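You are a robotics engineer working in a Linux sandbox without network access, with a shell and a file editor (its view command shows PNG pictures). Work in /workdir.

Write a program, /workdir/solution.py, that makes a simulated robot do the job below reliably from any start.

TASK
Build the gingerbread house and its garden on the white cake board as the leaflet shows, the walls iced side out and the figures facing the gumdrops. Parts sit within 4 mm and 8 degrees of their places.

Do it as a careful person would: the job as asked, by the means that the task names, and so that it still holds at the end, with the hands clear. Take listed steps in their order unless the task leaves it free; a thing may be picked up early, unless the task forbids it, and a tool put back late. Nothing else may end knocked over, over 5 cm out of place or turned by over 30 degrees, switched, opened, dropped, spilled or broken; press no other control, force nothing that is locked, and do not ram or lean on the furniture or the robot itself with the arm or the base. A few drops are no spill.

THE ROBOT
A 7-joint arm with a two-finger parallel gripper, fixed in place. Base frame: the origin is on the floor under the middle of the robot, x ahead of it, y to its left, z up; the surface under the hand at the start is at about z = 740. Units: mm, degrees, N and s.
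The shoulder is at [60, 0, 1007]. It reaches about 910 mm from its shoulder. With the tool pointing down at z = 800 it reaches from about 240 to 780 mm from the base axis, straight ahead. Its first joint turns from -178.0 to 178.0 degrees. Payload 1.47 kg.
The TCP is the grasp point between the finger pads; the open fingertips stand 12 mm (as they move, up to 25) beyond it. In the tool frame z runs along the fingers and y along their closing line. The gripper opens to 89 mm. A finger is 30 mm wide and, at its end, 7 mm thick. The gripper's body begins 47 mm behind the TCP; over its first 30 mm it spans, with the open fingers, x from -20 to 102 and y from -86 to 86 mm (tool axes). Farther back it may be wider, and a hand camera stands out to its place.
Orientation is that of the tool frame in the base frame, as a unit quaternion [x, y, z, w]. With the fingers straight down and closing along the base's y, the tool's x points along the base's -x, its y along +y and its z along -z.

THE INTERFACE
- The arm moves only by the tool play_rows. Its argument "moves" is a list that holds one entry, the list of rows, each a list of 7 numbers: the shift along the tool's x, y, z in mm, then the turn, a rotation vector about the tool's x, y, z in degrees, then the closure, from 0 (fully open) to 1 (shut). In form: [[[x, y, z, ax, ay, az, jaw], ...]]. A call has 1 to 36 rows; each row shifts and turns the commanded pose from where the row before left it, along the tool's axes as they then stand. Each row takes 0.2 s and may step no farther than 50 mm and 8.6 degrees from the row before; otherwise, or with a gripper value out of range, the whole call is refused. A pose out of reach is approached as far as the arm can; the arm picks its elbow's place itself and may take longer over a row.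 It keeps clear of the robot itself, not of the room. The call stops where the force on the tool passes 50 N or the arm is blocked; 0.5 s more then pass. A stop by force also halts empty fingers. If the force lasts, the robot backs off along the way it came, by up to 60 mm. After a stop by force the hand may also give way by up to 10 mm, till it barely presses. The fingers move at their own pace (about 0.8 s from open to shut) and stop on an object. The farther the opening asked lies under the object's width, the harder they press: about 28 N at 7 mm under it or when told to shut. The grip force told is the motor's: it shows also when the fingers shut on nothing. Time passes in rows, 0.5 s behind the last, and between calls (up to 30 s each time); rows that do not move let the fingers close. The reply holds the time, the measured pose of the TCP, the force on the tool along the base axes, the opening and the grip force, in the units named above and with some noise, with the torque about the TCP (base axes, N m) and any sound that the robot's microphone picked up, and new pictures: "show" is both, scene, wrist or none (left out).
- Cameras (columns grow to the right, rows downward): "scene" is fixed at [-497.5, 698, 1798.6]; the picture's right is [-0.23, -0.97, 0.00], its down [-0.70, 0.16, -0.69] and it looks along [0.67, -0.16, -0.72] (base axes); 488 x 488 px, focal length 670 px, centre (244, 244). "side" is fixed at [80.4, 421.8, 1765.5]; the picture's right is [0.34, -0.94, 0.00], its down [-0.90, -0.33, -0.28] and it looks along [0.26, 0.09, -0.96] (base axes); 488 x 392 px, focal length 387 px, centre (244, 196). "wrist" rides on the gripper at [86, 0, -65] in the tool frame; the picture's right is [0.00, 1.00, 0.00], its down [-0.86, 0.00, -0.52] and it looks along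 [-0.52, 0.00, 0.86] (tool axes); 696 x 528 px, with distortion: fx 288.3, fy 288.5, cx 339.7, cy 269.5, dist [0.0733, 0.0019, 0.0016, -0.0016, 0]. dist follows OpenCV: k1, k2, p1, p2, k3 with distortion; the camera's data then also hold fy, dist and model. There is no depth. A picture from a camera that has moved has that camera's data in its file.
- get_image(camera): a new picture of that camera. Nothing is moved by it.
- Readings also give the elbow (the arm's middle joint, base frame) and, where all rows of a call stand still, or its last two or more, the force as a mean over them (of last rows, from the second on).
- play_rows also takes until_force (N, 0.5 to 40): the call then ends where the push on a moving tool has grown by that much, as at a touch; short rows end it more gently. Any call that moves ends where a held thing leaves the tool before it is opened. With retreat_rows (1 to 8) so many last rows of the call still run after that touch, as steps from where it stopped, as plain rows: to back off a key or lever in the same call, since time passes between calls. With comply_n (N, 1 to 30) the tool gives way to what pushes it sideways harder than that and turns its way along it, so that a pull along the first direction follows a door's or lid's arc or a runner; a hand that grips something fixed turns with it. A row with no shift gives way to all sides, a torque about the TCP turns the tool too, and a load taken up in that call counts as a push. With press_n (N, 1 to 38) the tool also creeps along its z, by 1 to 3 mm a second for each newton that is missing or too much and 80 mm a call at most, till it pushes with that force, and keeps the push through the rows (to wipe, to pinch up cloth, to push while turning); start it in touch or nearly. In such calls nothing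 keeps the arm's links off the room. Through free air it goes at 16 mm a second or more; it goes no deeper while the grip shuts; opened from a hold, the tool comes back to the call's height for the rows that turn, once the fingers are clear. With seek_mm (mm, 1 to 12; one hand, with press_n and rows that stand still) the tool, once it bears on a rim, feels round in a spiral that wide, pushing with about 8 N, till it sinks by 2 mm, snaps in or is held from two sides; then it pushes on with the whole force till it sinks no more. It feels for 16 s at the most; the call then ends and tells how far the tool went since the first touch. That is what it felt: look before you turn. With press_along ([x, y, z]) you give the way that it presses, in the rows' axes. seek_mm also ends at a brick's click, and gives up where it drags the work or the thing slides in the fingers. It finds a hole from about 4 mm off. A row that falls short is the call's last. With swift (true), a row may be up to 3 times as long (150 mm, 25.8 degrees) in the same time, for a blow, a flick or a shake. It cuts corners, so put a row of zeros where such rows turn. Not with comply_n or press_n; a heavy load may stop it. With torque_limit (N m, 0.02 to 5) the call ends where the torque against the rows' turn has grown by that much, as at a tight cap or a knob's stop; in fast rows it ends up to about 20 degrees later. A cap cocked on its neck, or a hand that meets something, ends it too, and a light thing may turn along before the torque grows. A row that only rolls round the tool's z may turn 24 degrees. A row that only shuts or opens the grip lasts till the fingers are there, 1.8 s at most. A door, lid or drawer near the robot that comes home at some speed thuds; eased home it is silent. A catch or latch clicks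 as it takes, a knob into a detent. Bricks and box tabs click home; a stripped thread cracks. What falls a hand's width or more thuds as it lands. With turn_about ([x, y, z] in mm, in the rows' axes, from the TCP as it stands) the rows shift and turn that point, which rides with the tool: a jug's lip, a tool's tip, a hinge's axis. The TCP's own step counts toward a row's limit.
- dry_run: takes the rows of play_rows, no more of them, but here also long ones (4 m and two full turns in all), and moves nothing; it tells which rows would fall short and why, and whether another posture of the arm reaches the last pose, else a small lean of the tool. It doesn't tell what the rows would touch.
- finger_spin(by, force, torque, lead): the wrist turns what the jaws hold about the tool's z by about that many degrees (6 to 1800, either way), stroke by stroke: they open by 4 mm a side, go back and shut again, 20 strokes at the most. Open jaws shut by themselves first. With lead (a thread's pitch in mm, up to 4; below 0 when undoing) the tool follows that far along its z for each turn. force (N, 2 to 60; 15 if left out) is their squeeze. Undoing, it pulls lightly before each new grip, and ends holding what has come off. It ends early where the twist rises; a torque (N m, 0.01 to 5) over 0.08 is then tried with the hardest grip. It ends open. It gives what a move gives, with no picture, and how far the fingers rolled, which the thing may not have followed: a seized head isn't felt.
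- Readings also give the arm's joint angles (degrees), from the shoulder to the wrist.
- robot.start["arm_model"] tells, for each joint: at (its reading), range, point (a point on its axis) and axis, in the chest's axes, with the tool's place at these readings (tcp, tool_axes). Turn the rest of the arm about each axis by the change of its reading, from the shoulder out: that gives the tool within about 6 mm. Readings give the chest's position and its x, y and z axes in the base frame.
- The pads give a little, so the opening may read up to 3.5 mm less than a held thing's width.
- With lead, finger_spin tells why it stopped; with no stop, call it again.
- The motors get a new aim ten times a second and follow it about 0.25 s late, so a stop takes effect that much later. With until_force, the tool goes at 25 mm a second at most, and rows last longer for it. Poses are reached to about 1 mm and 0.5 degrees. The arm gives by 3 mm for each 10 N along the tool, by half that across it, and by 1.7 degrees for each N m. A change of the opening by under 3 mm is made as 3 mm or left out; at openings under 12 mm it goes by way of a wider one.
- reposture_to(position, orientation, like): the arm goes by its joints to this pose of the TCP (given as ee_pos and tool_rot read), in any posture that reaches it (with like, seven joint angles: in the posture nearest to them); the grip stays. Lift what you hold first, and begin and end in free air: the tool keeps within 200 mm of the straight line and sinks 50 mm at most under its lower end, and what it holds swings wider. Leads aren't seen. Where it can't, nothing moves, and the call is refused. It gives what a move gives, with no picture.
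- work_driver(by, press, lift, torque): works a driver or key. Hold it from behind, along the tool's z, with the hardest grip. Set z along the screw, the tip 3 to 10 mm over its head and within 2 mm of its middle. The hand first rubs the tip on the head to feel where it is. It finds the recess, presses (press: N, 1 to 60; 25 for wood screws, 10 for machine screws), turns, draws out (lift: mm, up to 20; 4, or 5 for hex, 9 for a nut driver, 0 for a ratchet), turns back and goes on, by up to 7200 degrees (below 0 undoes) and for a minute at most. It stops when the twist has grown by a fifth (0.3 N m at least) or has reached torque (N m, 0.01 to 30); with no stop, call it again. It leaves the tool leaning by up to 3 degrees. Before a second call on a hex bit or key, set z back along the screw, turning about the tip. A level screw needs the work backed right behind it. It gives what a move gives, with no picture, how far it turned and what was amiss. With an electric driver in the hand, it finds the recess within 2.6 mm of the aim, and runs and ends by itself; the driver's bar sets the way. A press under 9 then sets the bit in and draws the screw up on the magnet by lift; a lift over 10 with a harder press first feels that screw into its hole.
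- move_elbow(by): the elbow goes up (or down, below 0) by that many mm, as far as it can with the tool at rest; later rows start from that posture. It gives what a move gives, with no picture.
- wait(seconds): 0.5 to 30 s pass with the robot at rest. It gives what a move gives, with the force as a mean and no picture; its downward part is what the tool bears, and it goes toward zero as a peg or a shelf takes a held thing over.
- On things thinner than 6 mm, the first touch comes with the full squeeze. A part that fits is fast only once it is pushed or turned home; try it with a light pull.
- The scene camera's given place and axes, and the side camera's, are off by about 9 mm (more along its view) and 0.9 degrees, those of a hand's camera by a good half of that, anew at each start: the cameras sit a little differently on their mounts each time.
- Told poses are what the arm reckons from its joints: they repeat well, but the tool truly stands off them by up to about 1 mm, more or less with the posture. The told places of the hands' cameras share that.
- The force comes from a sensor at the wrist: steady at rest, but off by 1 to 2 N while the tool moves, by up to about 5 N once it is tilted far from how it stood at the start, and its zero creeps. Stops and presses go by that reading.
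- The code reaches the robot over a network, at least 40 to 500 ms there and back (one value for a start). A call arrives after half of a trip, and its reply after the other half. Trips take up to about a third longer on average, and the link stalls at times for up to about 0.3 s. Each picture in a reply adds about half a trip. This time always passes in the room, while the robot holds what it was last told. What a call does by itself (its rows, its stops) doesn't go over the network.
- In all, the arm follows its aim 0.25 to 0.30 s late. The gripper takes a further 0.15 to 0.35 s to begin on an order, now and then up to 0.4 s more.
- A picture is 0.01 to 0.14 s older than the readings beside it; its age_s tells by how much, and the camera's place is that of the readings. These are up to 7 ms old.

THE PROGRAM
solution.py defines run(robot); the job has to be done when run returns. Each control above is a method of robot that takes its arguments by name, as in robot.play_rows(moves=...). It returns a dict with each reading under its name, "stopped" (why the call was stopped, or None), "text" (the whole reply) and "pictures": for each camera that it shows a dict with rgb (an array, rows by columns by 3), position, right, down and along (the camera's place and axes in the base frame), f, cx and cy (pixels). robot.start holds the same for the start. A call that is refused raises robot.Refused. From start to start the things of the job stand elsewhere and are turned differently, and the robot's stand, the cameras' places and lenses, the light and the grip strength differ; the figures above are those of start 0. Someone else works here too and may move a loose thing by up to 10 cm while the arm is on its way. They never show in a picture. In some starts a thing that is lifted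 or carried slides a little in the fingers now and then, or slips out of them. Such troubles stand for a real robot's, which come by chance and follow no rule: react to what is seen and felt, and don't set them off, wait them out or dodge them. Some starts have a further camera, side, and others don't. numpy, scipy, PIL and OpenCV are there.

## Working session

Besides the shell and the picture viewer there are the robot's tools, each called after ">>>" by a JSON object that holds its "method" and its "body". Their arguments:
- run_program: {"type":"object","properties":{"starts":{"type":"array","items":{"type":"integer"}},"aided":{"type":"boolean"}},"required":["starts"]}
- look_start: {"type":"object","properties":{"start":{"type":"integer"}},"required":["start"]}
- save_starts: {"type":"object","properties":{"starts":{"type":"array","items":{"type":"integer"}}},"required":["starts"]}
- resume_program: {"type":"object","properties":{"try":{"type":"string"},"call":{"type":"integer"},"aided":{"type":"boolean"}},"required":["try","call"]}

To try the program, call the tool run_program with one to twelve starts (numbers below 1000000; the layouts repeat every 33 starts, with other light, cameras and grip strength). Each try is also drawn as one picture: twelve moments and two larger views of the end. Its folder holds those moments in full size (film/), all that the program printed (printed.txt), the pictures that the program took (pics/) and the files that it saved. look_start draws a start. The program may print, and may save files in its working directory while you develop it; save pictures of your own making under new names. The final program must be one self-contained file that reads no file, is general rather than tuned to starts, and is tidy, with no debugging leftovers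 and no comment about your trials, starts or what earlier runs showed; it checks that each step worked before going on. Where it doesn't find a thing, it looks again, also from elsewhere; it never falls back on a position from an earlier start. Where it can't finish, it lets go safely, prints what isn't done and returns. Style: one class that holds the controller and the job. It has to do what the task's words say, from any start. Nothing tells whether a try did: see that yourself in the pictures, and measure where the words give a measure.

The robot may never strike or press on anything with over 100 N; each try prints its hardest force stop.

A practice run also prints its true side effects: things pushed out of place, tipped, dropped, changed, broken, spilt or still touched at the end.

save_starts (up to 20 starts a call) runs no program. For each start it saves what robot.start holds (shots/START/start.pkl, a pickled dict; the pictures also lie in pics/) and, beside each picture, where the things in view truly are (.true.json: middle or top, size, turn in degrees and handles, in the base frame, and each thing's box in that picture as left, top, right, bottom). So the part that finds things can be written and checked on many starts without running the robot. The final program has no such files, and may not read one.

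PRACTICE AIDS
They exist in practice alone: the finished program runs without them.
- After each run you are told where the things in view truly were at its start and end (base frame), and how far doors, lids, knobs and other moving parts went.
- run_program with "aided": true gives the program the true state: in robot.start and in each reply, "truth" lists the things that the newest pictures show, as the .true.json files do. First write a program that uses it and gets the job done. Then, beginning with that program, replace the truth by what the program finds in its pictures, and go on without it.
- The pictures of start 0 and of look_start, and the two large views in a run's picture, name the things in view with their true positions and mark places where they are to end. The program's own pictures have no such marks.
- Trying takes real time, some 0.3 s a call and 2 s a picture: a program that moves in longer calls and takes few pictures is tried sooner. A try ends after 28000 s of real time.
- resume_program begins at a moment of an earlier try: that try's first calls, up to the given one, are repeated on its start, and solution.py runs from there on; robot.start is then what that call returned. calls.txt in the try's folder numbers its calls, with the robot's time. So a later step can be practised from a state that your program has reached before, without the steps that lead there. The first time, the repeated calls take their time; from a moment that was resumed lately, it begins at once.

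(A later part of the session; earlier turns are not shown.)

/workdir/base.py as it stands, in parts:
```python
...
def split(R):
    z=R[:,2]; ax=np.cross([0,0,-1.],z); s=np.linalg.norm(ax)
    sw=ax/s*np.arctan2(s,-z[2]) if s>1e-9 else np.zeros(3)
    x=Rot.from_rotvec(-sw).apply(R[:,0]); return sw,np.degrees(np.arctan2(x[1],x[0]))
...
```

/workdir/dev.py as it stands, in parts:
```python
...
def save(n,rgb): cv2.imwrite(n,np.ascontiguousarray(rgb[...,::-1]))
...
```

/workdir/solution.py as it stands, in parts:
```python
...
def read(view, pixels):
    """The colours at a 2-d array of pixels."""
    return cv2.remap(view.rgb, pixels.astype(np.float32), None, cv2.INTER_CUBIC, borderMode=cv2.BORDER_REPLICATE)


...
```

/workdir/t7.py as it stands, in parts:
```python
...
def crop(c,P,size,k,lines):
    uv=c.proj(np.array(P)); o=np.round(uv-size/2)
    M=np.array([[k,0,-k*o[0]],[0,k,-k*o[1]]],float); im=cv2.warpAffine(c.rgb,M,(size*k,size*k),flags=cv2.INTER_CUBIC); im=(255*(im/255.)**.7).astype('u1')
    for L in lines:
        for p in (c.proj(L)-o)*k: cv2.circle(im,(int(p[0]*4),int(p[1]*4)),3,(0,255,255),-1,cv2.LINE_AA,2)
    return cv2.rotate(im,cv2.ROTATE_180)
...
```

View /workdir/runs/047_start142/film.png

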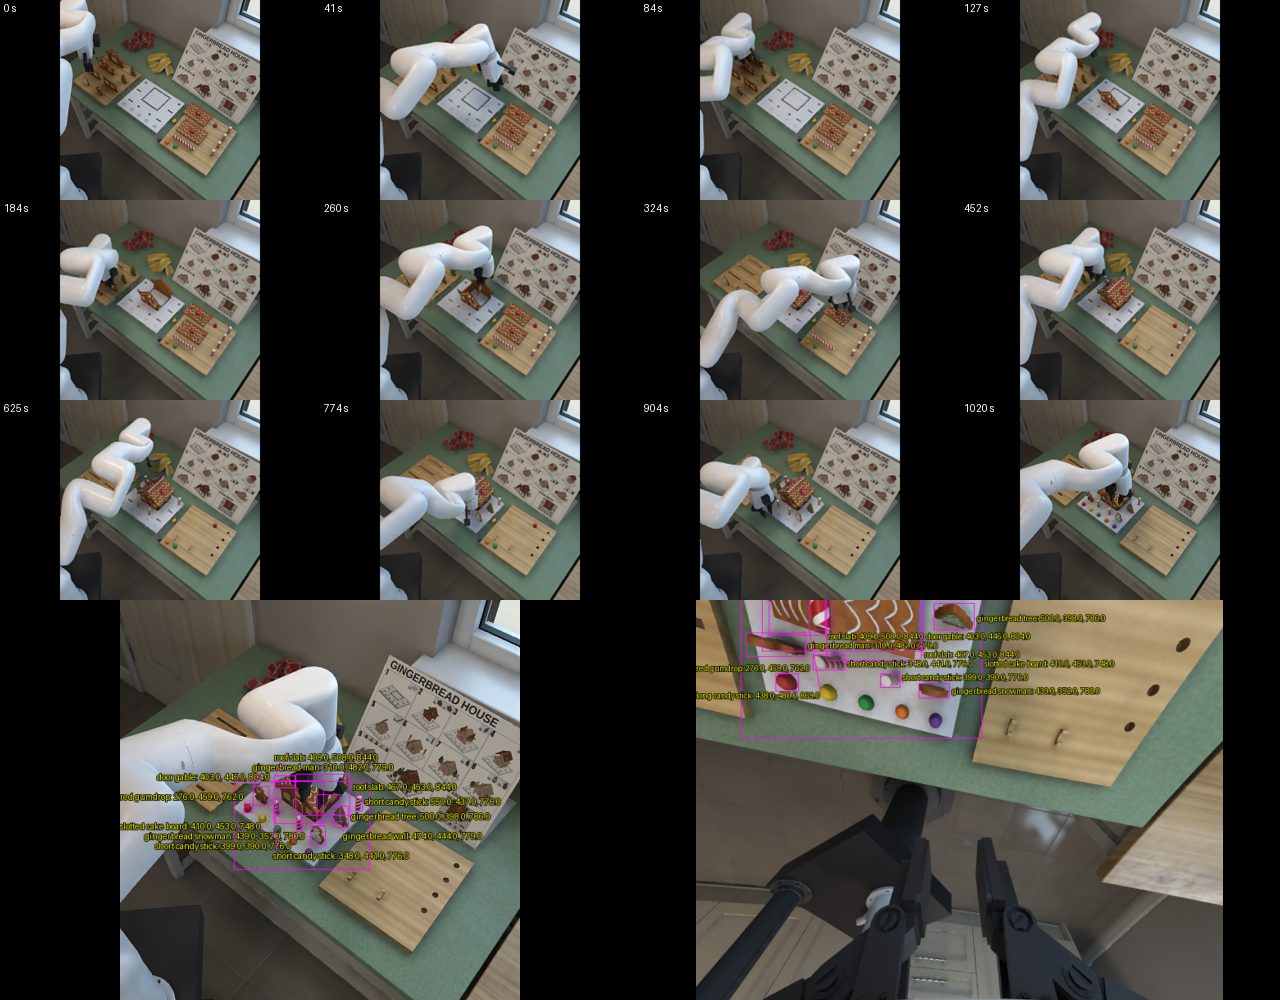

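```bash
cd /workdir && cat > endcheck.py <<'EOF'
import sys,glob,json,re,numpy as np,cv2
from PIL import Image,ImageDraw
run=sys.argv[1]; n=int(sys.argv[2]) if len(sys.argv)>2 else 4
dirs=sorted(glob.glob(f'runs/{run}_start*'))
for part in range(0,len(dirs),4):
    rows=[]
    for d in dirs[part:part+4]:
        fs=sorted(glob.glob(d+'/pics/*_wrist.png'),key=lambda f:int(re.findall(r'(\d+)_wrist',f)[0]))[-n:]
        ims=[]
        for f in fs:
            im=Image.open(f).convert('RGB').crop((120,40,580,440)); ImageDraw.Draw(im).text((3,3),d[-3:]+' '+f.split('/')[-1][:3],fill=(255,255,0)); ims.append(np.array(im))
        rows.append(np.hstack(ims))
    Image.fromarray(np.vstack(rows)).save(f'v/end{part//4}.png')
EOF
python endcheck.py 047 4; ls v/end*; cat runs/047_start142/pics/533_wrist.json; grep -n "def inspect" -A32 solution.py; grep -n "def verdict" -A28 solution.py
```

```text
v/end0.png
v/end1.png
v/end2.png
{"position": [580.0, 447.3, 885.0], "right": [0.8648, -0.5022, -0.0007], "down": [-0.3476, -0.5996, 0.7209], "along": [-0.3624, -0.6232, -0.693], "f": 288.3, "cx": 339.7, "cy": 269.5, "fy": 288.5, "dist": [0.0733, 0.0019, 0.0016, -0.0016, 0], "model": "radial", "age_s": 0.072}1654:    def inspect(self):
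1655-        """Looks the board over from two sides, to see that the parts on it still sit in their places."""
1656-        centre, (right, back) = carry(self.board.pose, (0, 10, 20)), self.board.pose[:3, :2].T
1657-        views = []
1658-        for side in (-1, 1):
1659-            views.append(self.look(centre, 240, UP + 0.7 * side * right - 0.4 * back, earlier=views))
1660-        if not self.refresh(self.board, views):
1661-            self.relocate(self.board)
1662-        for part in self.parts:
1663-            if part.done and sum(m.count for view in views if (m := self.match(part, part.pose, view, 2))) > 30:
1664-                self.verdict(part, views)
1665-                if not part.done:
1666-                    self.examine(part, [])
1667-
1668-    # ------------------------------------------------------------ the job
1669-
1670-    def attempt(self, action, *arguments):
1671-        """Does something that may fail. After a failure the hand draws up out of any tight spot."""
1672-        try:
1673-            action(*arguments)
1674-            return True
1675-        except (RuntimeError, ValueError, self.robot.Refused) as error:
1676-            self.trouble = str(error)
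1677-        with contextlib.suppress(RuntimeError, self.robot.Refused):
1678-            if self.held is not None or self.clearance(self.aim, self.gap) < 20:
1679-                self.move(self.within_reach(pose(z=40) @ self.aim), step=10)
1680-        return False
1681-
1682-    def survey(self):
1683-        """Maps the table afresh, from high up at first, and calibrates the hand camera."""
1684-        self.floor, self.gap = self.table + 275, 30
1685-        for stand in (self.board, self.rack, self.tray, self.leaflet, *self.parts):
1686-            self.put(stand, None)
1629:    def verdict(self, thing, views):
1630-        """Notes whether the views show the thing well within the allowance, and where it is."""
1631-        goal, handling = self.board.pose @ thing.goal, HANDLING[thing.kind]
1632-        free = np.sign(handling.slack)
1633-        T, score = self.fit(thing, views, free * (1, 1, 1, 2, 2, 2), goal, 4)
1634-        other = self.refit(thing, views, free * (4, 4, 4, 6, 6, 6), goal)
1635-        if other[1] > score + 0.08:
1636-            T, score = other
1637-        off = inv(goal) @ T
1638-        shift, turn = norm(carry(off, thing.shape.middle) - thing.shape.middle), norm(spin(off))
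1639-        thing.done = score > handling.sure and shift < 3 and turn < 6.5
1640-        self.put(thing, T if score > handling.sure else goal)
1641-
1642-    def examine(self, thing, views):
1643-        """Judges a part on the board by these views and a close one, and by another if it seems to be amiss."""
1644-        middle = self.middle(thing)
1645-        outward = middle - carry(self.board.pose, PEAK[:3, 3]) + unit(self.shoulder - middle)
1646-        across = self.aim[:3, 1] * np.sign(self.aim[:3, 1] @ outward)
1647-        for toward in (UP + across, UP + unit(outward * (1, 1, 0))):
1648-            views = views + [self.look(middle, 115 + 0.6 * thing.shape.radius, toward, earlier=views, thing=thing)]
1649-            self.refresh(self.board, views)
1650-            self.verdict(thing, views)
1651-            if thing.done:
1652-                break
1653-
1654-    def inspect(self):
1655-        """Looks the board over from two sides, to see that the parts on it still sit in their places."""
1656-        centre, (right, back) = carry(self.board.pose, (0, 10, 20)), self.board.pose[:3, :2].T
1657-        views = []
```

View /workdir/v/end2.png

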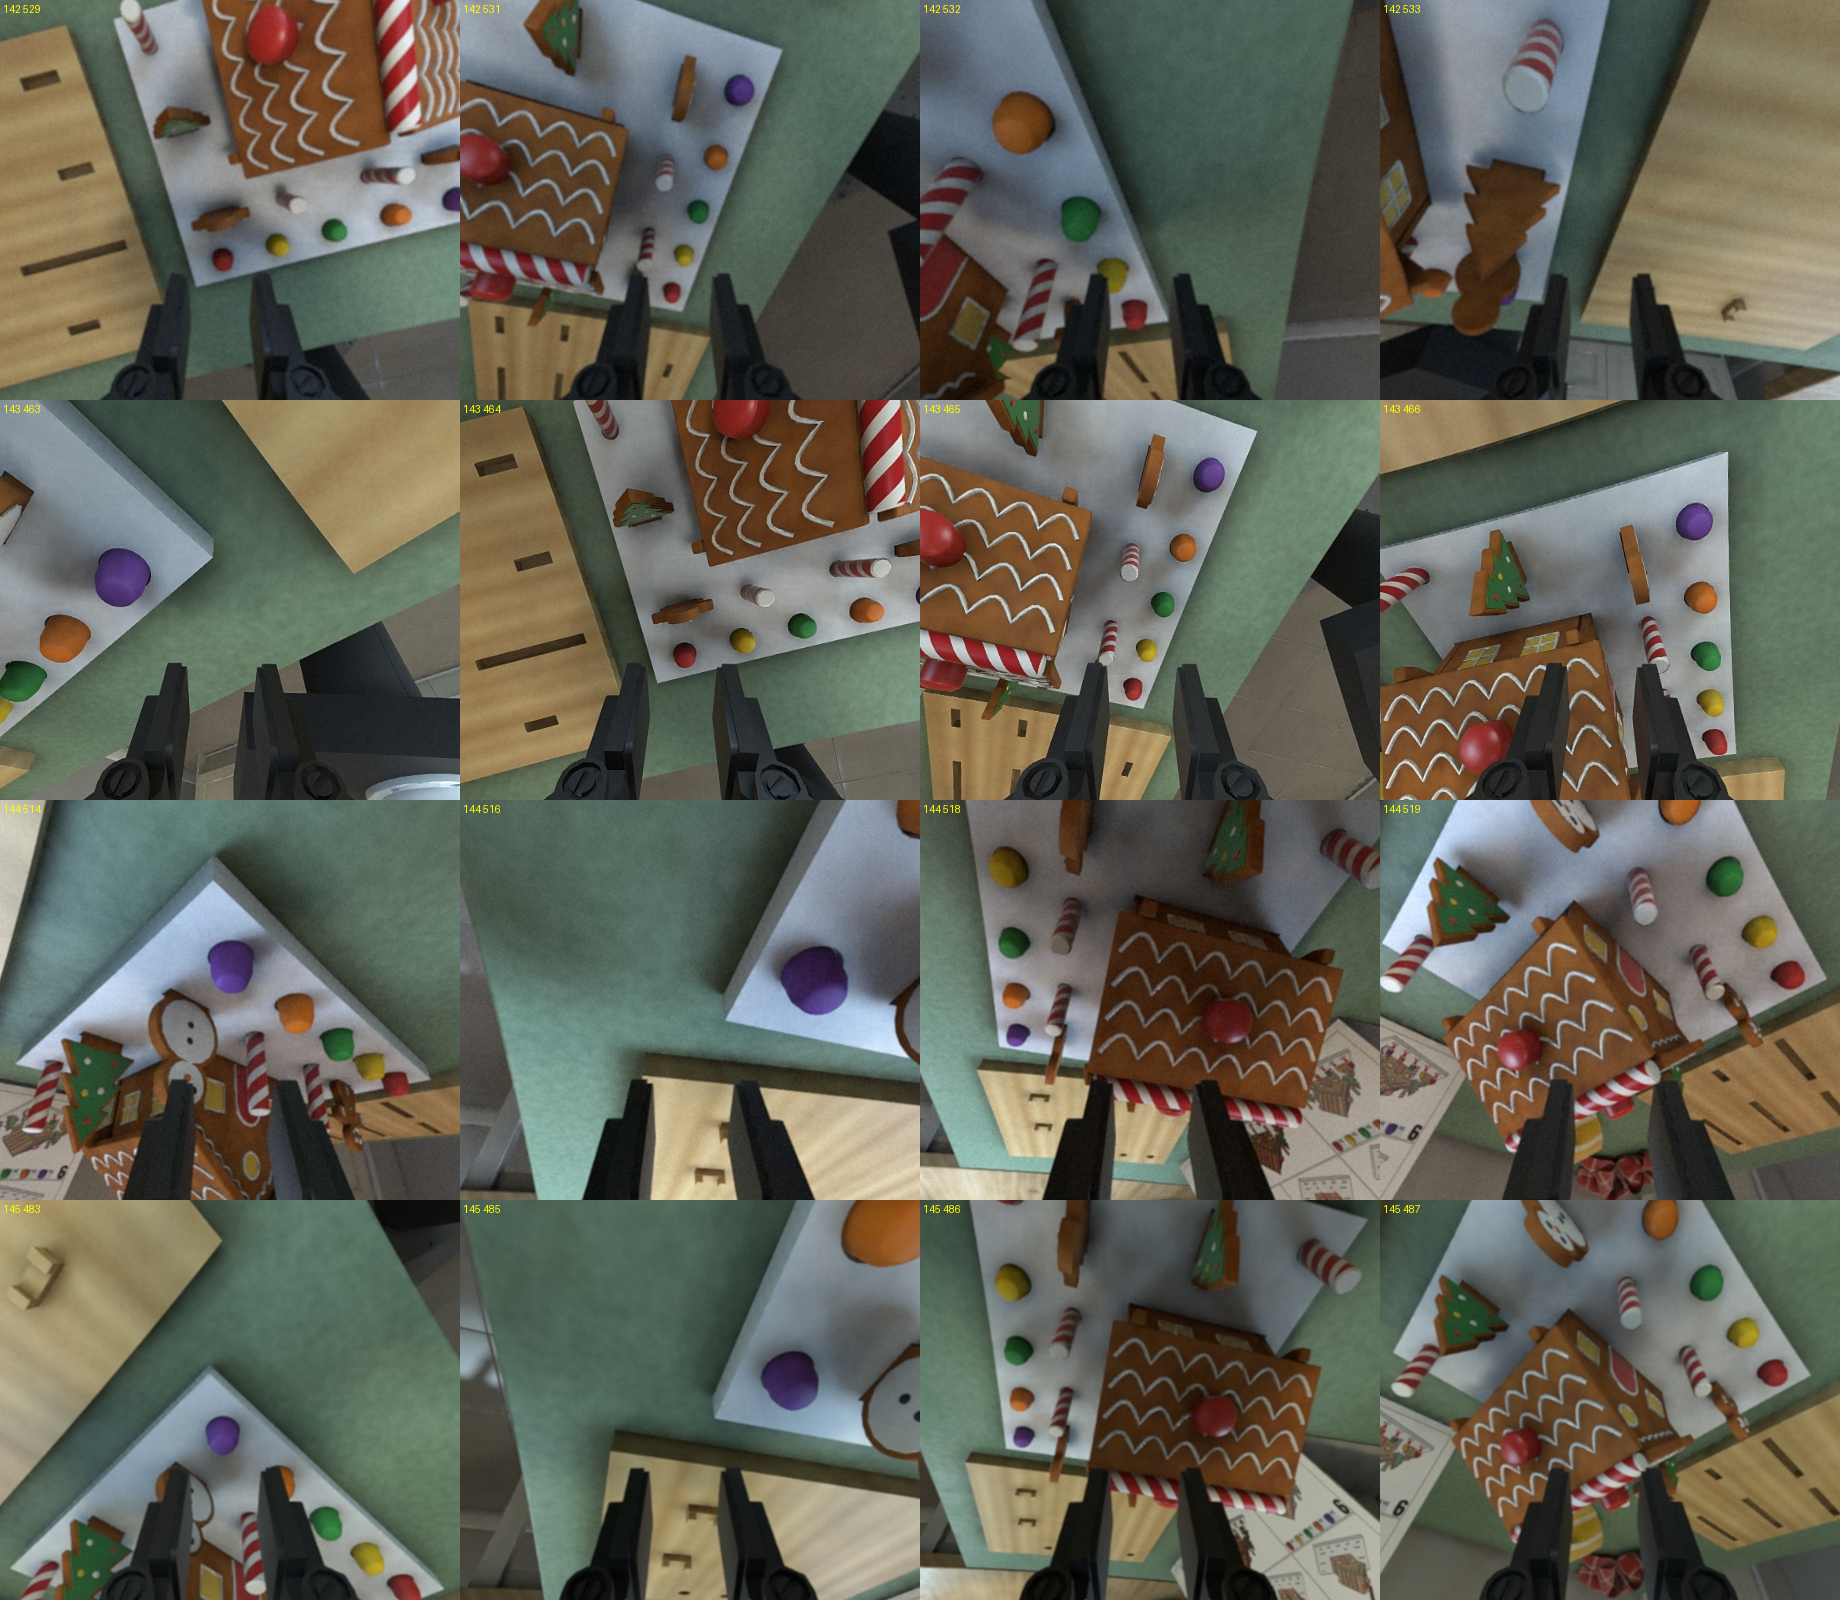

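View /workdir/v/end0.png

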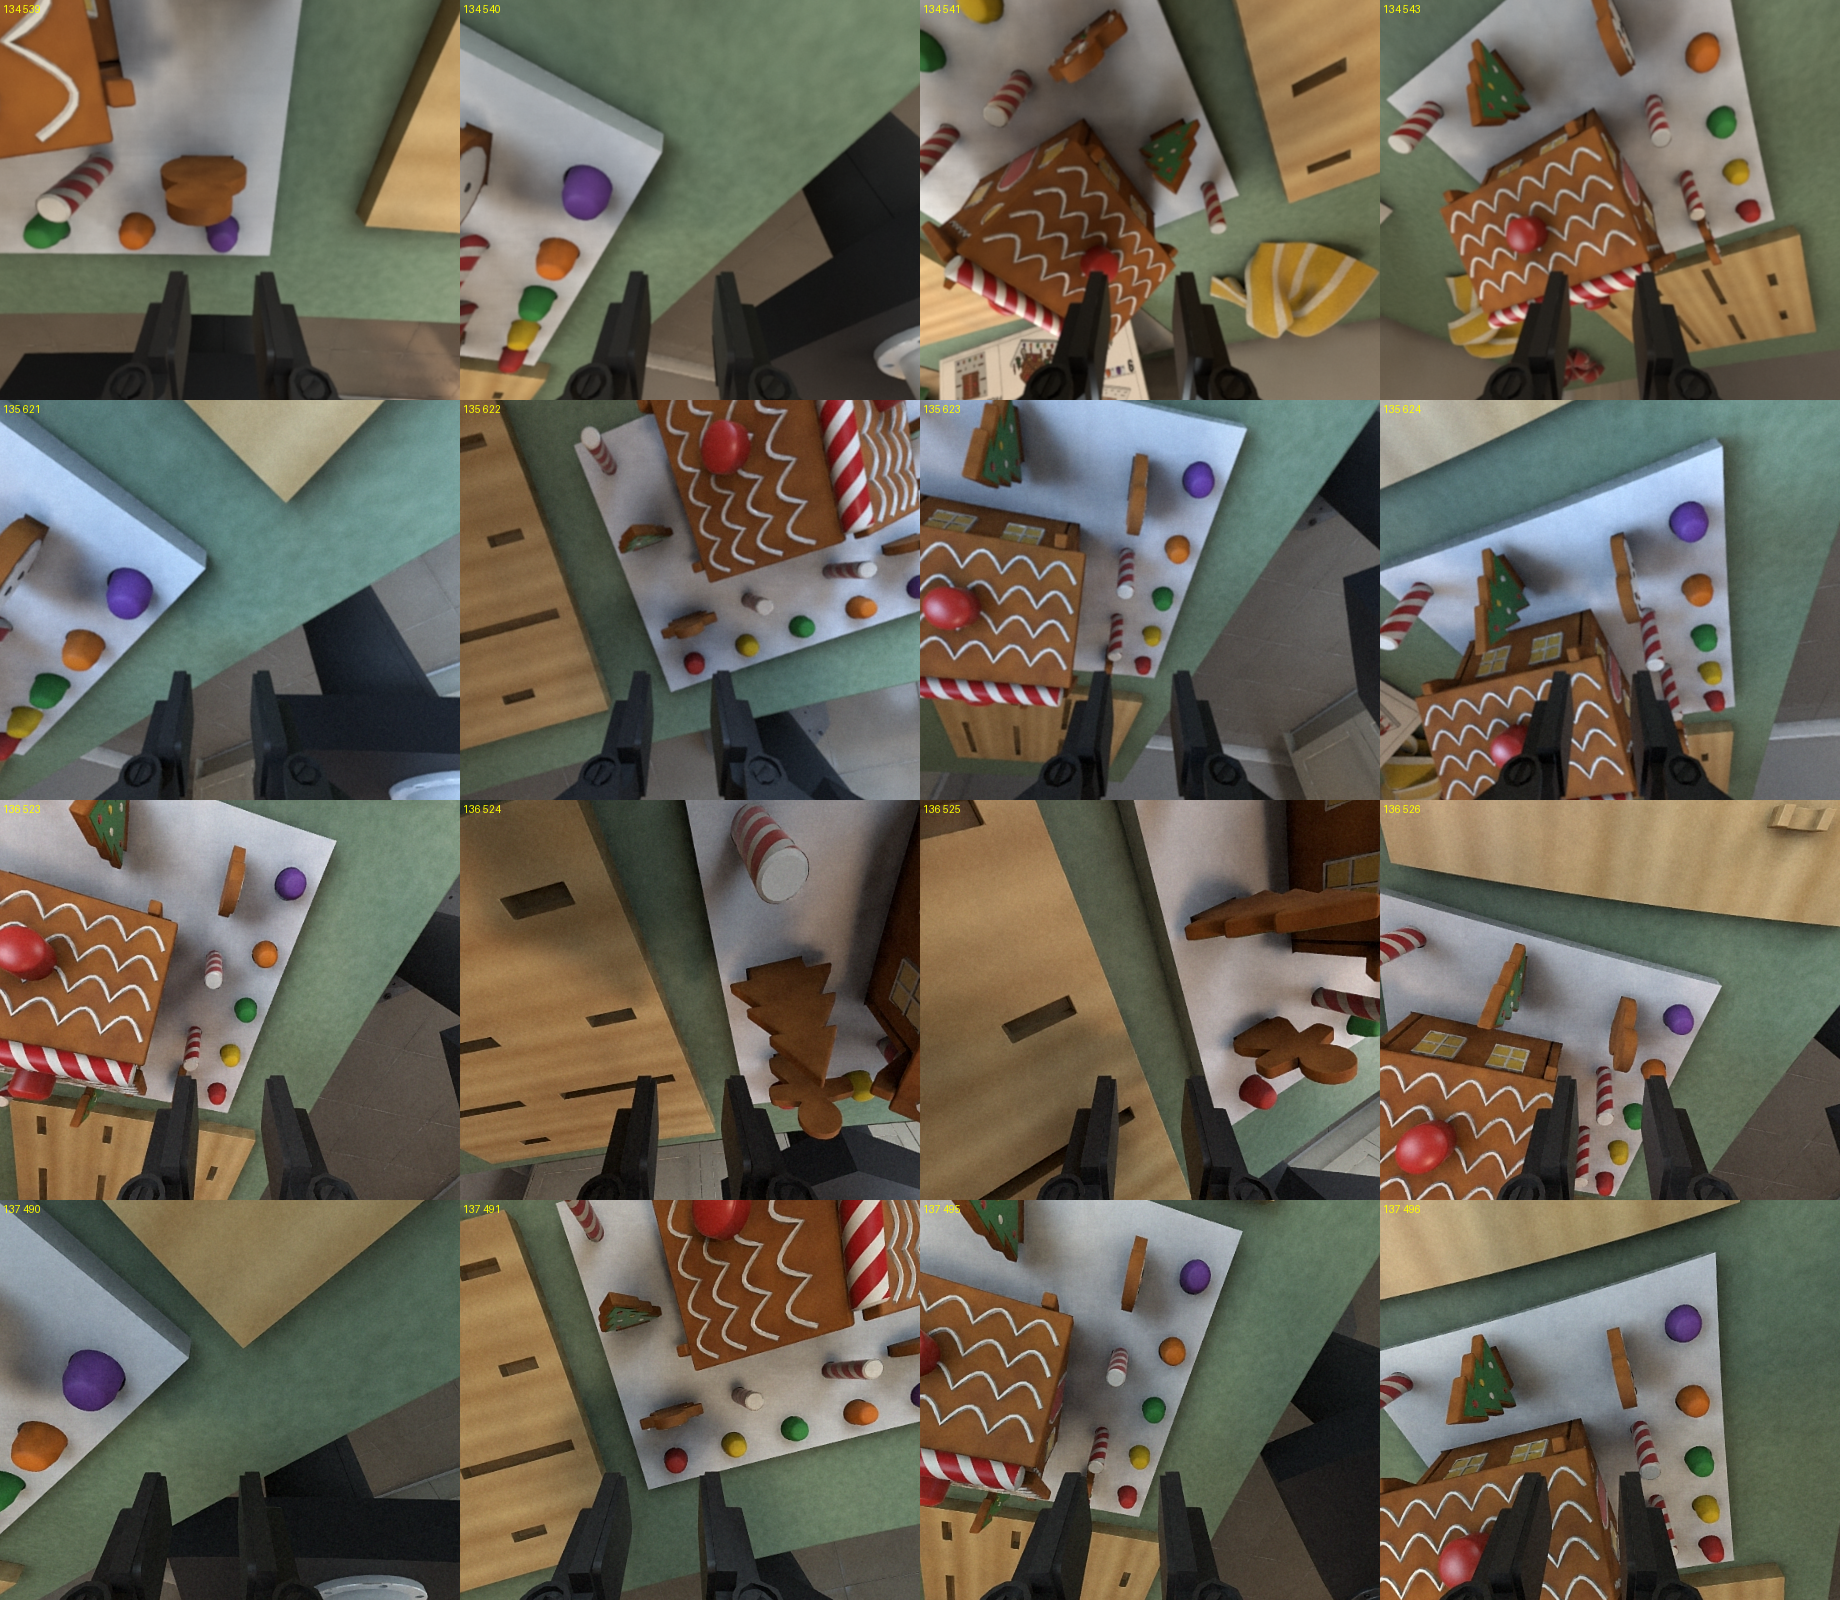

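View /workdir/v/end1.png

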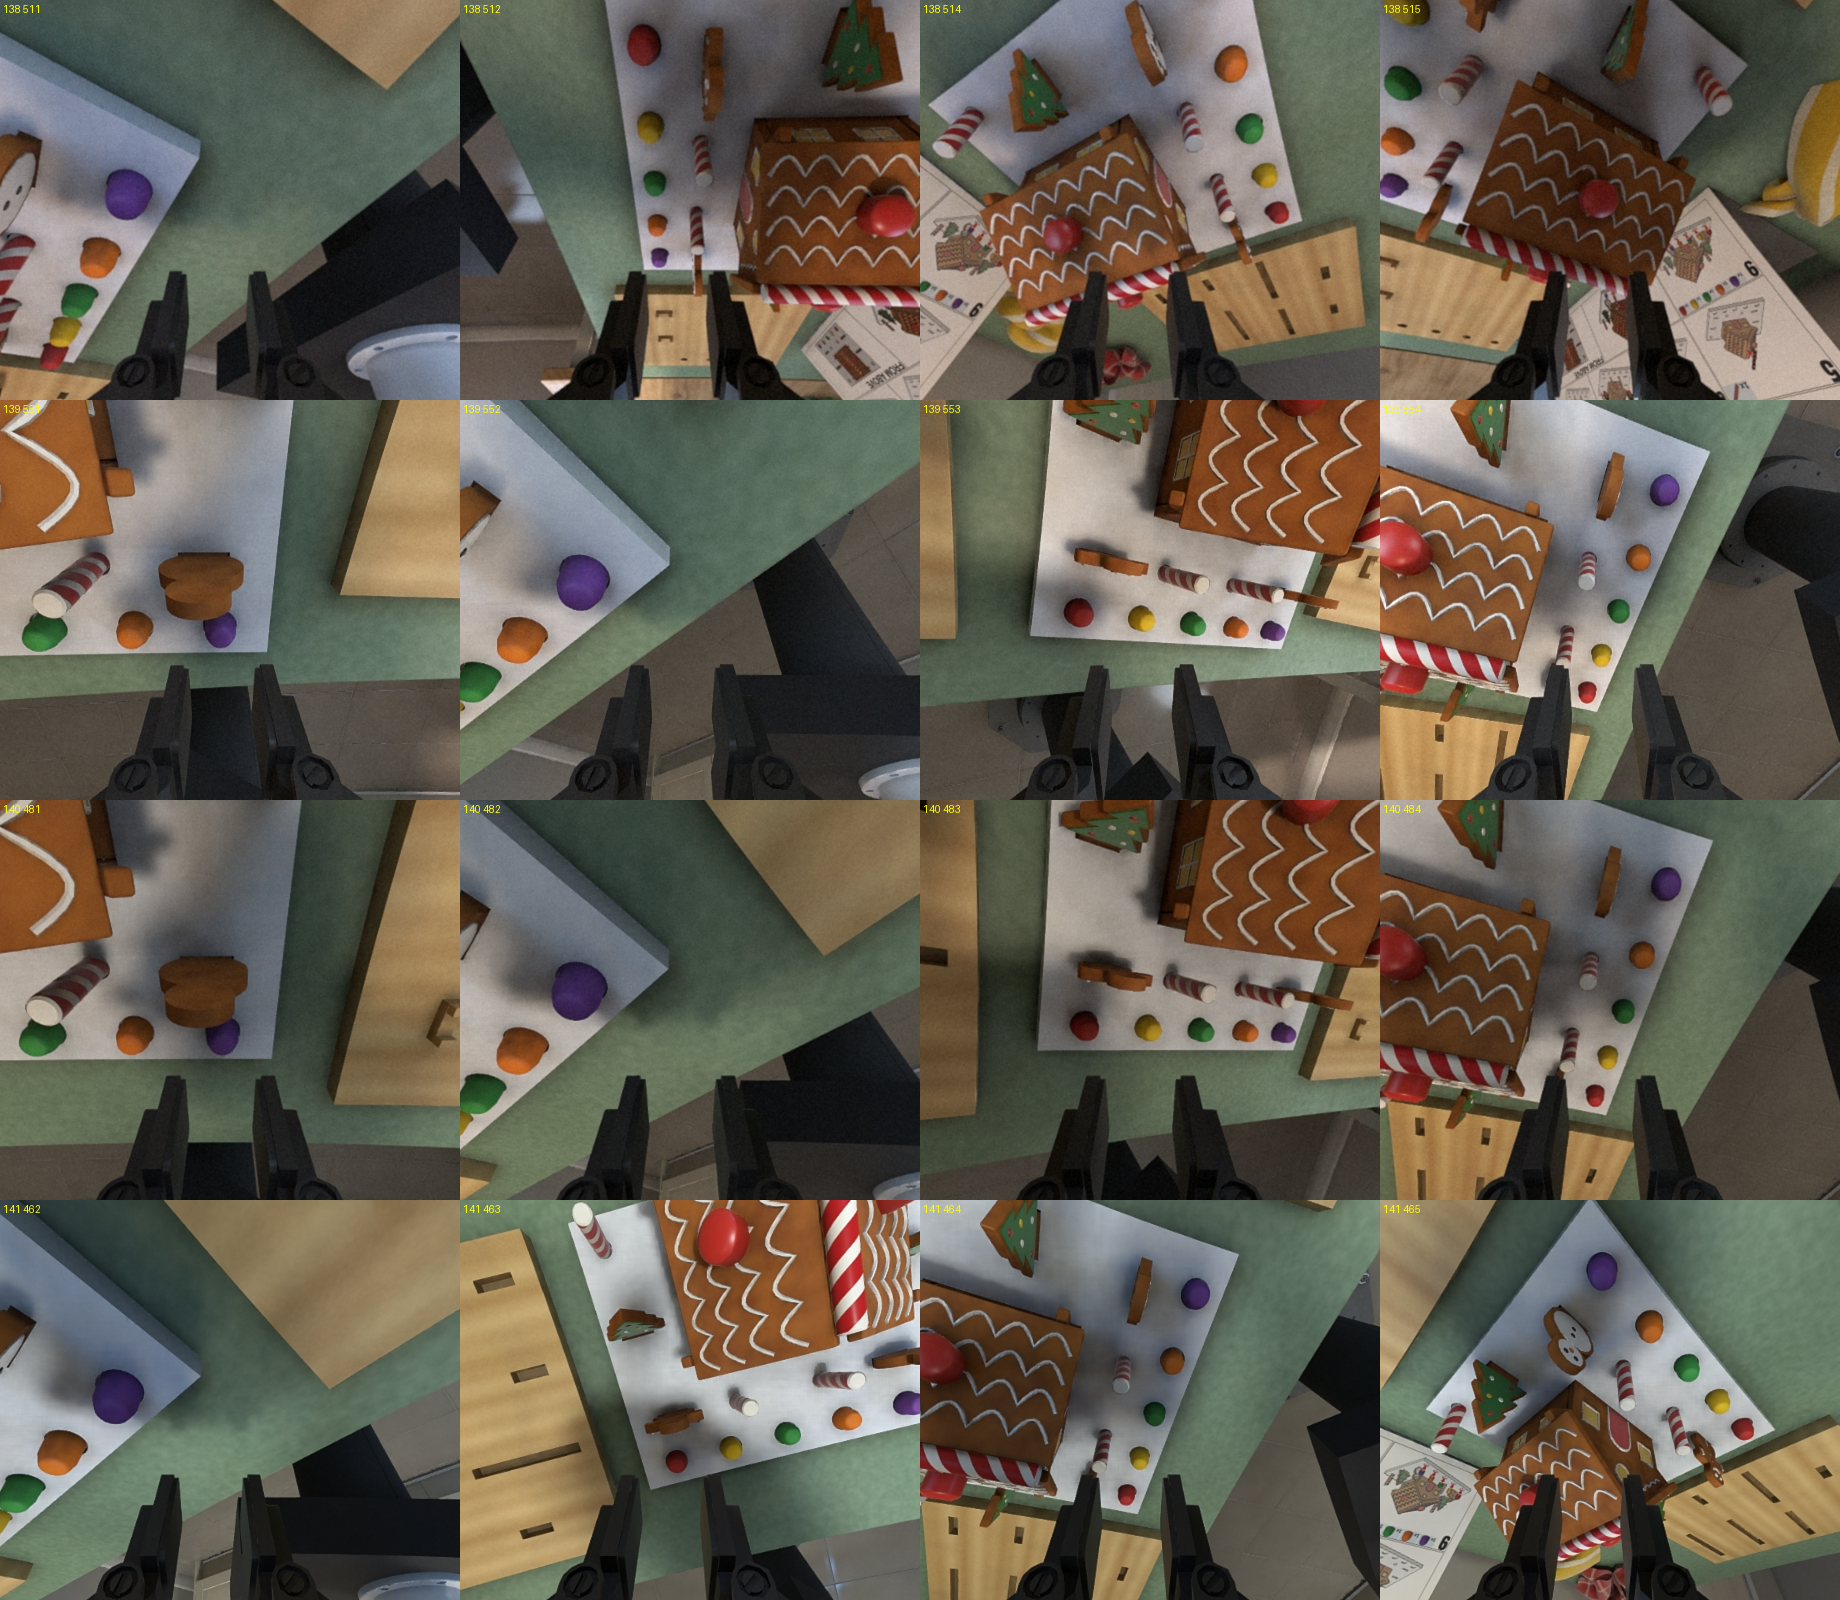

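```bash
cd /workdir && cat > meas047.py <<'EOF'
import numpy as np
# board x,y,turn ; back, door, wall, wall, tree, tree, man, snowman, slab, slab, ridge, posts...
D={
134:((484,79,-90),[(575,79,90),(474,79,-90),(525,28,0),(525,131,-180),(510,-23,-90),(509,182,-90),(434,170,-90),(435,-13,-90),(525,39,0),(525,119,180),(524,79,90),(433,42),(432,115),(573,-31),(572,190)]),
135:((364,451,-40),[(423,519,139),(357,443,-41),(429,447,49),(351,515,-131),(458,403,-41),(302,536,-41),(261,472,-41),(401,353,-41),(360,508,-131),(420,455,49),(390,481,-41),(358,388),(303,434),(505,446),(338,588)]),
136:((410,453,-45),[(474,516,135),(403,445,-45),(475,444,45),(402,517,-135),(500,397,-45),(355,543,-45),(310,482,-45),(440,353,-45),(467,453,45),(411,510,-135),(438,481,-45),(399,390),(348,441),(551,437),(395,593)]),
137:((375,346,-45),[(438,410,135),(367,339,-45),(439,339,45),(366,411,-135),(465,292,-45),(320,436,-45),(275,376,-45),(404,246,-45),(431,347,45),(375,403,-135),(404,376,-45),(363,283),(312,335),(515,331),(359,486)]),
138:((460,30,-90),[(551,30,90),(450,30,-90),(501,-21,0),(500,81,180),(485,-72,-90),(485,132,-90),(410,121,-90),(410,-61,-90),(501,-10,0),(503,70,-180),(502,30,90),(407,-6),(408,67),(548,-80),(548,140)]),
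139:((348,445,-48),[(414,505,132),(340,438,-48),(412,433,42),(343,509,-138),(435,386,-48),(298,537,-48),(250,479,-48),(372,343,-48),(350,501,-138),(404,442,42),(378,473,-48),(334,384),(285,436),(488,422),(340,585)]),
140:((339,453,-45),[(403,516,135),(333,445,-45),(404,445,45),(331,517,-135),(430,398,-45),(285,543,-45),(239,482,-45),(369,353,-45),(339,509,-134),(396,453,46),(368,481,-44),(328,391),(277,441),(479,438),(324,593)]),
141:((375,417,-45),[(439,481,135),(368,410,-45),(440,410,45),(366,482,-135),(465,362,-45),(320,508,-45),(275,446,-45),(404,317,-45),(375,474,-135),(432,418,45),(404,446,135),(363,355),(313,406),(514,402),(359,557)]),
142:((410,453,-45),[(474,516,135),(403,445,-45),(474,444,45),(402,517,-135),(500,398,-45),(355,543,-45),(310,482,-45),(439,352,-45),(409,508,-135),(467,453,45),(438,480,-45),(399,390),(348,441),(550,437)]),
143:((375,417,-45),[(438,481,135),(368,410,-45),(440,409,45),(367,482,-135),(465,362,-45),(320,508,-45),(275,447,-45),(404,317,-45),(375,474,-135),(432,417,45),(403,446,-45),(364,355),(312,406),(515,401),(360,557)]),
144:((445,417,-45),[(510,481,135),(438,410,-45),(510,409,45),(437,482,-135),(535,362,-45),(390,507,-45),(345,446,-45),(475,317,-45),(445,473,-135),(502,417,45),(474,445,135),(434,355),(384,406),(586,402),(431,557)]),
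145:((375,342,-44),[(438,406,136),(368,334,-44),(440,334,46),(366,406,-134),(466,288,-44),(319,431,-44),(275,369,-44),(406,242,-44),(374,398,-134),(432,342,46),(403,370,-44),(365,279),(313,329),(516,329),(358,481)]),
}
names='back door wall wall tree tree man snow slab slab ridge post post post post'.split()
G=dict(back=[(0,90,180)],door=[(0,-10,0)],wall=[(51.5,40,90),(-51.5,40,-90)],tree=[(103,25,0),(-103,25,0)],man=[(-92,-50,0)],snow=[(92,-50,0)],slab=[(40,40,90),(-40,40,-90)],ridge=[(0,40,0)],post=[(36,-52),(-36,-52),(110,88),(-110,88)])
for s,((bx,by,bt),P) in D.items():
    c,n=np.cos(np.radians(bt)),np.sin(np.radians(bt)); worst=(0,''); wa=0
    for nm,p in zip(names,P):
        q=np.array([c*(p[0]-bx)+n*(p[1]-by),-n*(p[0]-bx)+c*(p[1]-by)])
        g=min(G[nm],key=lambda g:np.hypot(*(q-g[:2]))); e=np.hypot(*(q-g[:2])); worst=max(worst,(round(e,1),nm))
        if len(p)>2:
            m=180 if nm=='ridge' else 360; wa=max(wa,abs((p[2]-bt-g[2]+m/2)%m-m/2))
    print(s,worst,'turn',wa)
EOF
python meas047.py; cut -d' ' -f4- runs/047_start*/calls.txt | sort | uniq -c | sort -rn | head; cat runs/047_start135/pics/621_wrist.json | head -c 400; sed -n 1680,1745p solution.py
```

```text
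134 (np.float64(1.4), 'tree') turn 0
135 (np.float64(2.0), 'post') turn 1.0
136 (np.float64(1.1), 'slab') turn 0
137 (np.float64(1.9), 'ridge') turn 0
138 (np.float64(3.0), 'slab') turn 0
139 (np.float64(1.3), 'tree') turn 0
140 (np.float64(1.4), 'door') turn 1.0
141 (np.float64(1.2), 'wall') turn 0
142 (np.float64(1.9), 'slab') turn 0
143 (np.float64(0.8), 'snow') turn 0
144 (np.float64(1.6), 'post') turn 0
145 (np.float64(1.3), 'man') turn 0
   5554 play_rows
     17 reposture_to
      2 move_elbow
{"position": [452.3, 275.6, 854.1], "right": [0.008, -1.0, 0.0002], "down": [-0.6915, -0.0053, 0.7224], "along": [-0.7224, -0.0059, -0.6915], "f": 288.3, "cx": 339.7, "cy": 269.5, "fy": 288.5, "dist": [0.0733, 0.0019, 0.0016, -0.0016, 0], "model": "radial", "age_s": 0.115}        return False

    def survey(self):
        """Maps the table afresh, from high up at first, and calibrates the hand camera."""
        self.floor, self.gap = self.table + 275, 30
        for stand in (self.board, self.rack, self.tray, self.leaflet, *self.parts):
            self.put(stand, None)
        views = self.find_stands([self.find_board()])
        self.floor = self.table + 60
        self.calibrate(views)
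        self.map_loose_parts()

    def assemble(self, thing):
        """Brings a part to its place. That may take several holds, also of what is in the way, and several tries."""
        self.due = thing
        for _ in range(8):
            if self.held is None:
                self.attempt(self.pick, thing)
            held = self.held
            if held is not None and not self.attempt(self.place, held):
                held.misses += 1
            if thing.done:
                break

    def complete(self, stage):
        """Does the parts of a stage in their order, and again those that the inspection finds amiss."""
        for _ in range(3):
            for part in stage:
                if not part.done:
                    self.assemble(part)
                if not part.done and (part.kind != "gumdrop" or self.held is not None):
                    return False
            self.attempt(self.inspect)
            if all(part.done for part in stage):
                return True
        return False

    def set_aside(self):
        """Sets the held thing down gently: in the middle of the tray if it can, else where the hand is."""
        thing, T = self.held, downward(bearing(self.tray.pose[:3, 3]))
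        depth = -carry(T @ self.hold, thing.shape.corners)[:, 2].min()
        self.attempt(self.travel, at(carry(self.tray.pose, (0, 20, depth + 70)), T))
        if self.held is not None:
            self.move(pose(z=self.table - thing.low[2]) @ self.aim, step=3, until_force=1.5)
        self.held = None
        self.set_gap(self.gap + 20)

    def build(self):
        """The whole job: the walls, the roof, then the ridge and the garden. Ends with the hand clear."""
        if any(self.attempt(self.survey) for _ in range(3)):
            all(self.complete(stage) for stage in (self.parts[:4], self.parts[4:6], self.parts[6:]))
        if self.held is not None:
            self.attempt(self.set_aside)
        self.attempt(self.route, self.overhead())
        left = [part.name for part in self.parts if not part.done]
        if left:
            print(f"Not done: {', '.join(left)}. Last trouble: {self.trouble}.")
        else:
            print("The house and its garden are built.")


def run(robot):
    Builder(robot).build()
```

```bash
cd /workdir && grep -nE "^class |^import |^from " solution.py; python -m pyflakes solution.py 2>&1 | head; grep -nE "print\(" solution.py; grep -noE "#.*" solution.py | grep -v -- "-----" | cut -c1-130 | head -70; python - <<'EOF'
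import ast,re
s=open('solution.py').read(); t=ast.parse(s)
for f in ast.walk(t):
    if isinstance(f,ast.FunctionDef):
        if len(re.findall(r'\b'+f.name+r'\b',s))<2 and f.name not in('run','__init__'): print('unused def',f.name)
        st={n.id for n in ast.walk(f) if isinstance(n,ast.Name) and isinstance(n.ctx,ast.Store)}; ld={n.id for n in ast.walk(f) if isinstance(n,ast.Name) and isinstance(n.ctx,ast.Load)}
        if st-ld-{'_'}: print(f.name,'unused',st-ld-{'_'})
EOF
```

```text
7:import contextlib
8:import functools
9:import itertools
10:import math
11:from types import SimpleNamespace as Record
13:import cv2
14:import numpy as np
15:from numpy.linalg import inv, norm
16:from scipy.spatial import ConvexHull
17:from scipy.spatial.transform import Rotation
465:class Builder:
python3.13: No module named pyflakes
1736:            print(f"Not done: {', '.join(left)}. Last trouble: {self.trouble}.")
1738:            print("The house and its garden are built.")
20:# the slack of a fit for a thing that lies flat
92:# An edge sample is five vectors: point, tangent, outward direction, and the two faces' normals.
198:# turns a post over
200:# the icing on a roof slab
203:# Colours as (log red/green, log blue/green), with the board taken as white.
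207:# The leaflet's steps: each part's name and shape, the stand and seat that hold it, and its place on the board.
228:# For each kind of part: its width, the opening that holds it softly, the least grip force that will do,
229:# the opening on the way to it, the slack of its fit, and the least score of a fit that shows it is there.
230:# An opening near or under 6 mm brings the full squeeze, which snaps gingerbread.
238:# The hand's pitch and roll, its shift off a gumdrop, and how far the fingertips go past the gumdrop's middle.
239:# A pitched finger takes it with its lower corner; a rolled hand reaches farther.
472:# the hand stays above this; it is lowered once the table is mapped
473:# the hand camera's true pose within its told pose
474:# each camera's white balance
476:# the thing in the fingers, and its pose in the tool frame
477:# the part whose turn it is
478:# the opening asked for
482:# the commanded pose
538:# the wrist may swing round the hand's axis
770:# A plate's rim is passed over where the foot of its side lies close enough to be taken for it.
900:# To begin with, the board is sought in each view by itself.
1104:# The lower corners of the fingers take a lying post near one end, so that it can be stood up.
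1170:# On its side, it is best taken again if it lies across the arm and points away from the house.
1281:# It may not get all the way, so the hand should be able to take it a little short of there as well.
1402:# Shutting the empty fingers zeroes their drift, which is more than a biscuit can bear.
1446:# A slab can turn every way about its knob, and its upper and lower edges are easily taken for each other.
1589:# A figure's foot is too narrow to right it in the fingers. It is let go, to be taken afresh.
1596:# A wall passes down between the gables askew, where it has more room.
```

```bash
cd /workdir && python - <<'EOF'
import glob,re,numpy as np
from PIL import Image,ImageDraw
d='runs/047_start135'
fs=sorted(glob.glob(d+'/pics/*_wrist.png'),key=lambda f:int(re.findall(r'(\d+)_wrist',f)[0]))
print(len(fs),[ (x[-3:],len(glob.glob(x+'/pics/*_wrist.png'))) for x in sorted(glob.glob('runs/047_start*'))])
fs=fs[20::2]; W,H=150,114; nc=13
im=Image.new('RGB',(W*nc,H*((len(fs)+nc-1)//nc)))
for i,f in enumerate(fs):
    a=Image.open(f).convert('RGB').crop((110,70,570,420)).resize((W,H)); ImageDraw.Draw(a).text((2,2),f.split('/')[-1][:3],fill=(255,255,0)); im.paste(a,(i%nc*W,i//nc*H))
im.save('v/a.png'); print(im.size)
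EOF
```

```text
178 [('134', 151), ('135', 178), ('136', 147), ('137', 140), ('138', 149), ('139', 144), ('140', 140), ('141', 135), ('142', 142), ('143', 132), ('144', 147), ('145', 130)]
(1950, 798)
```

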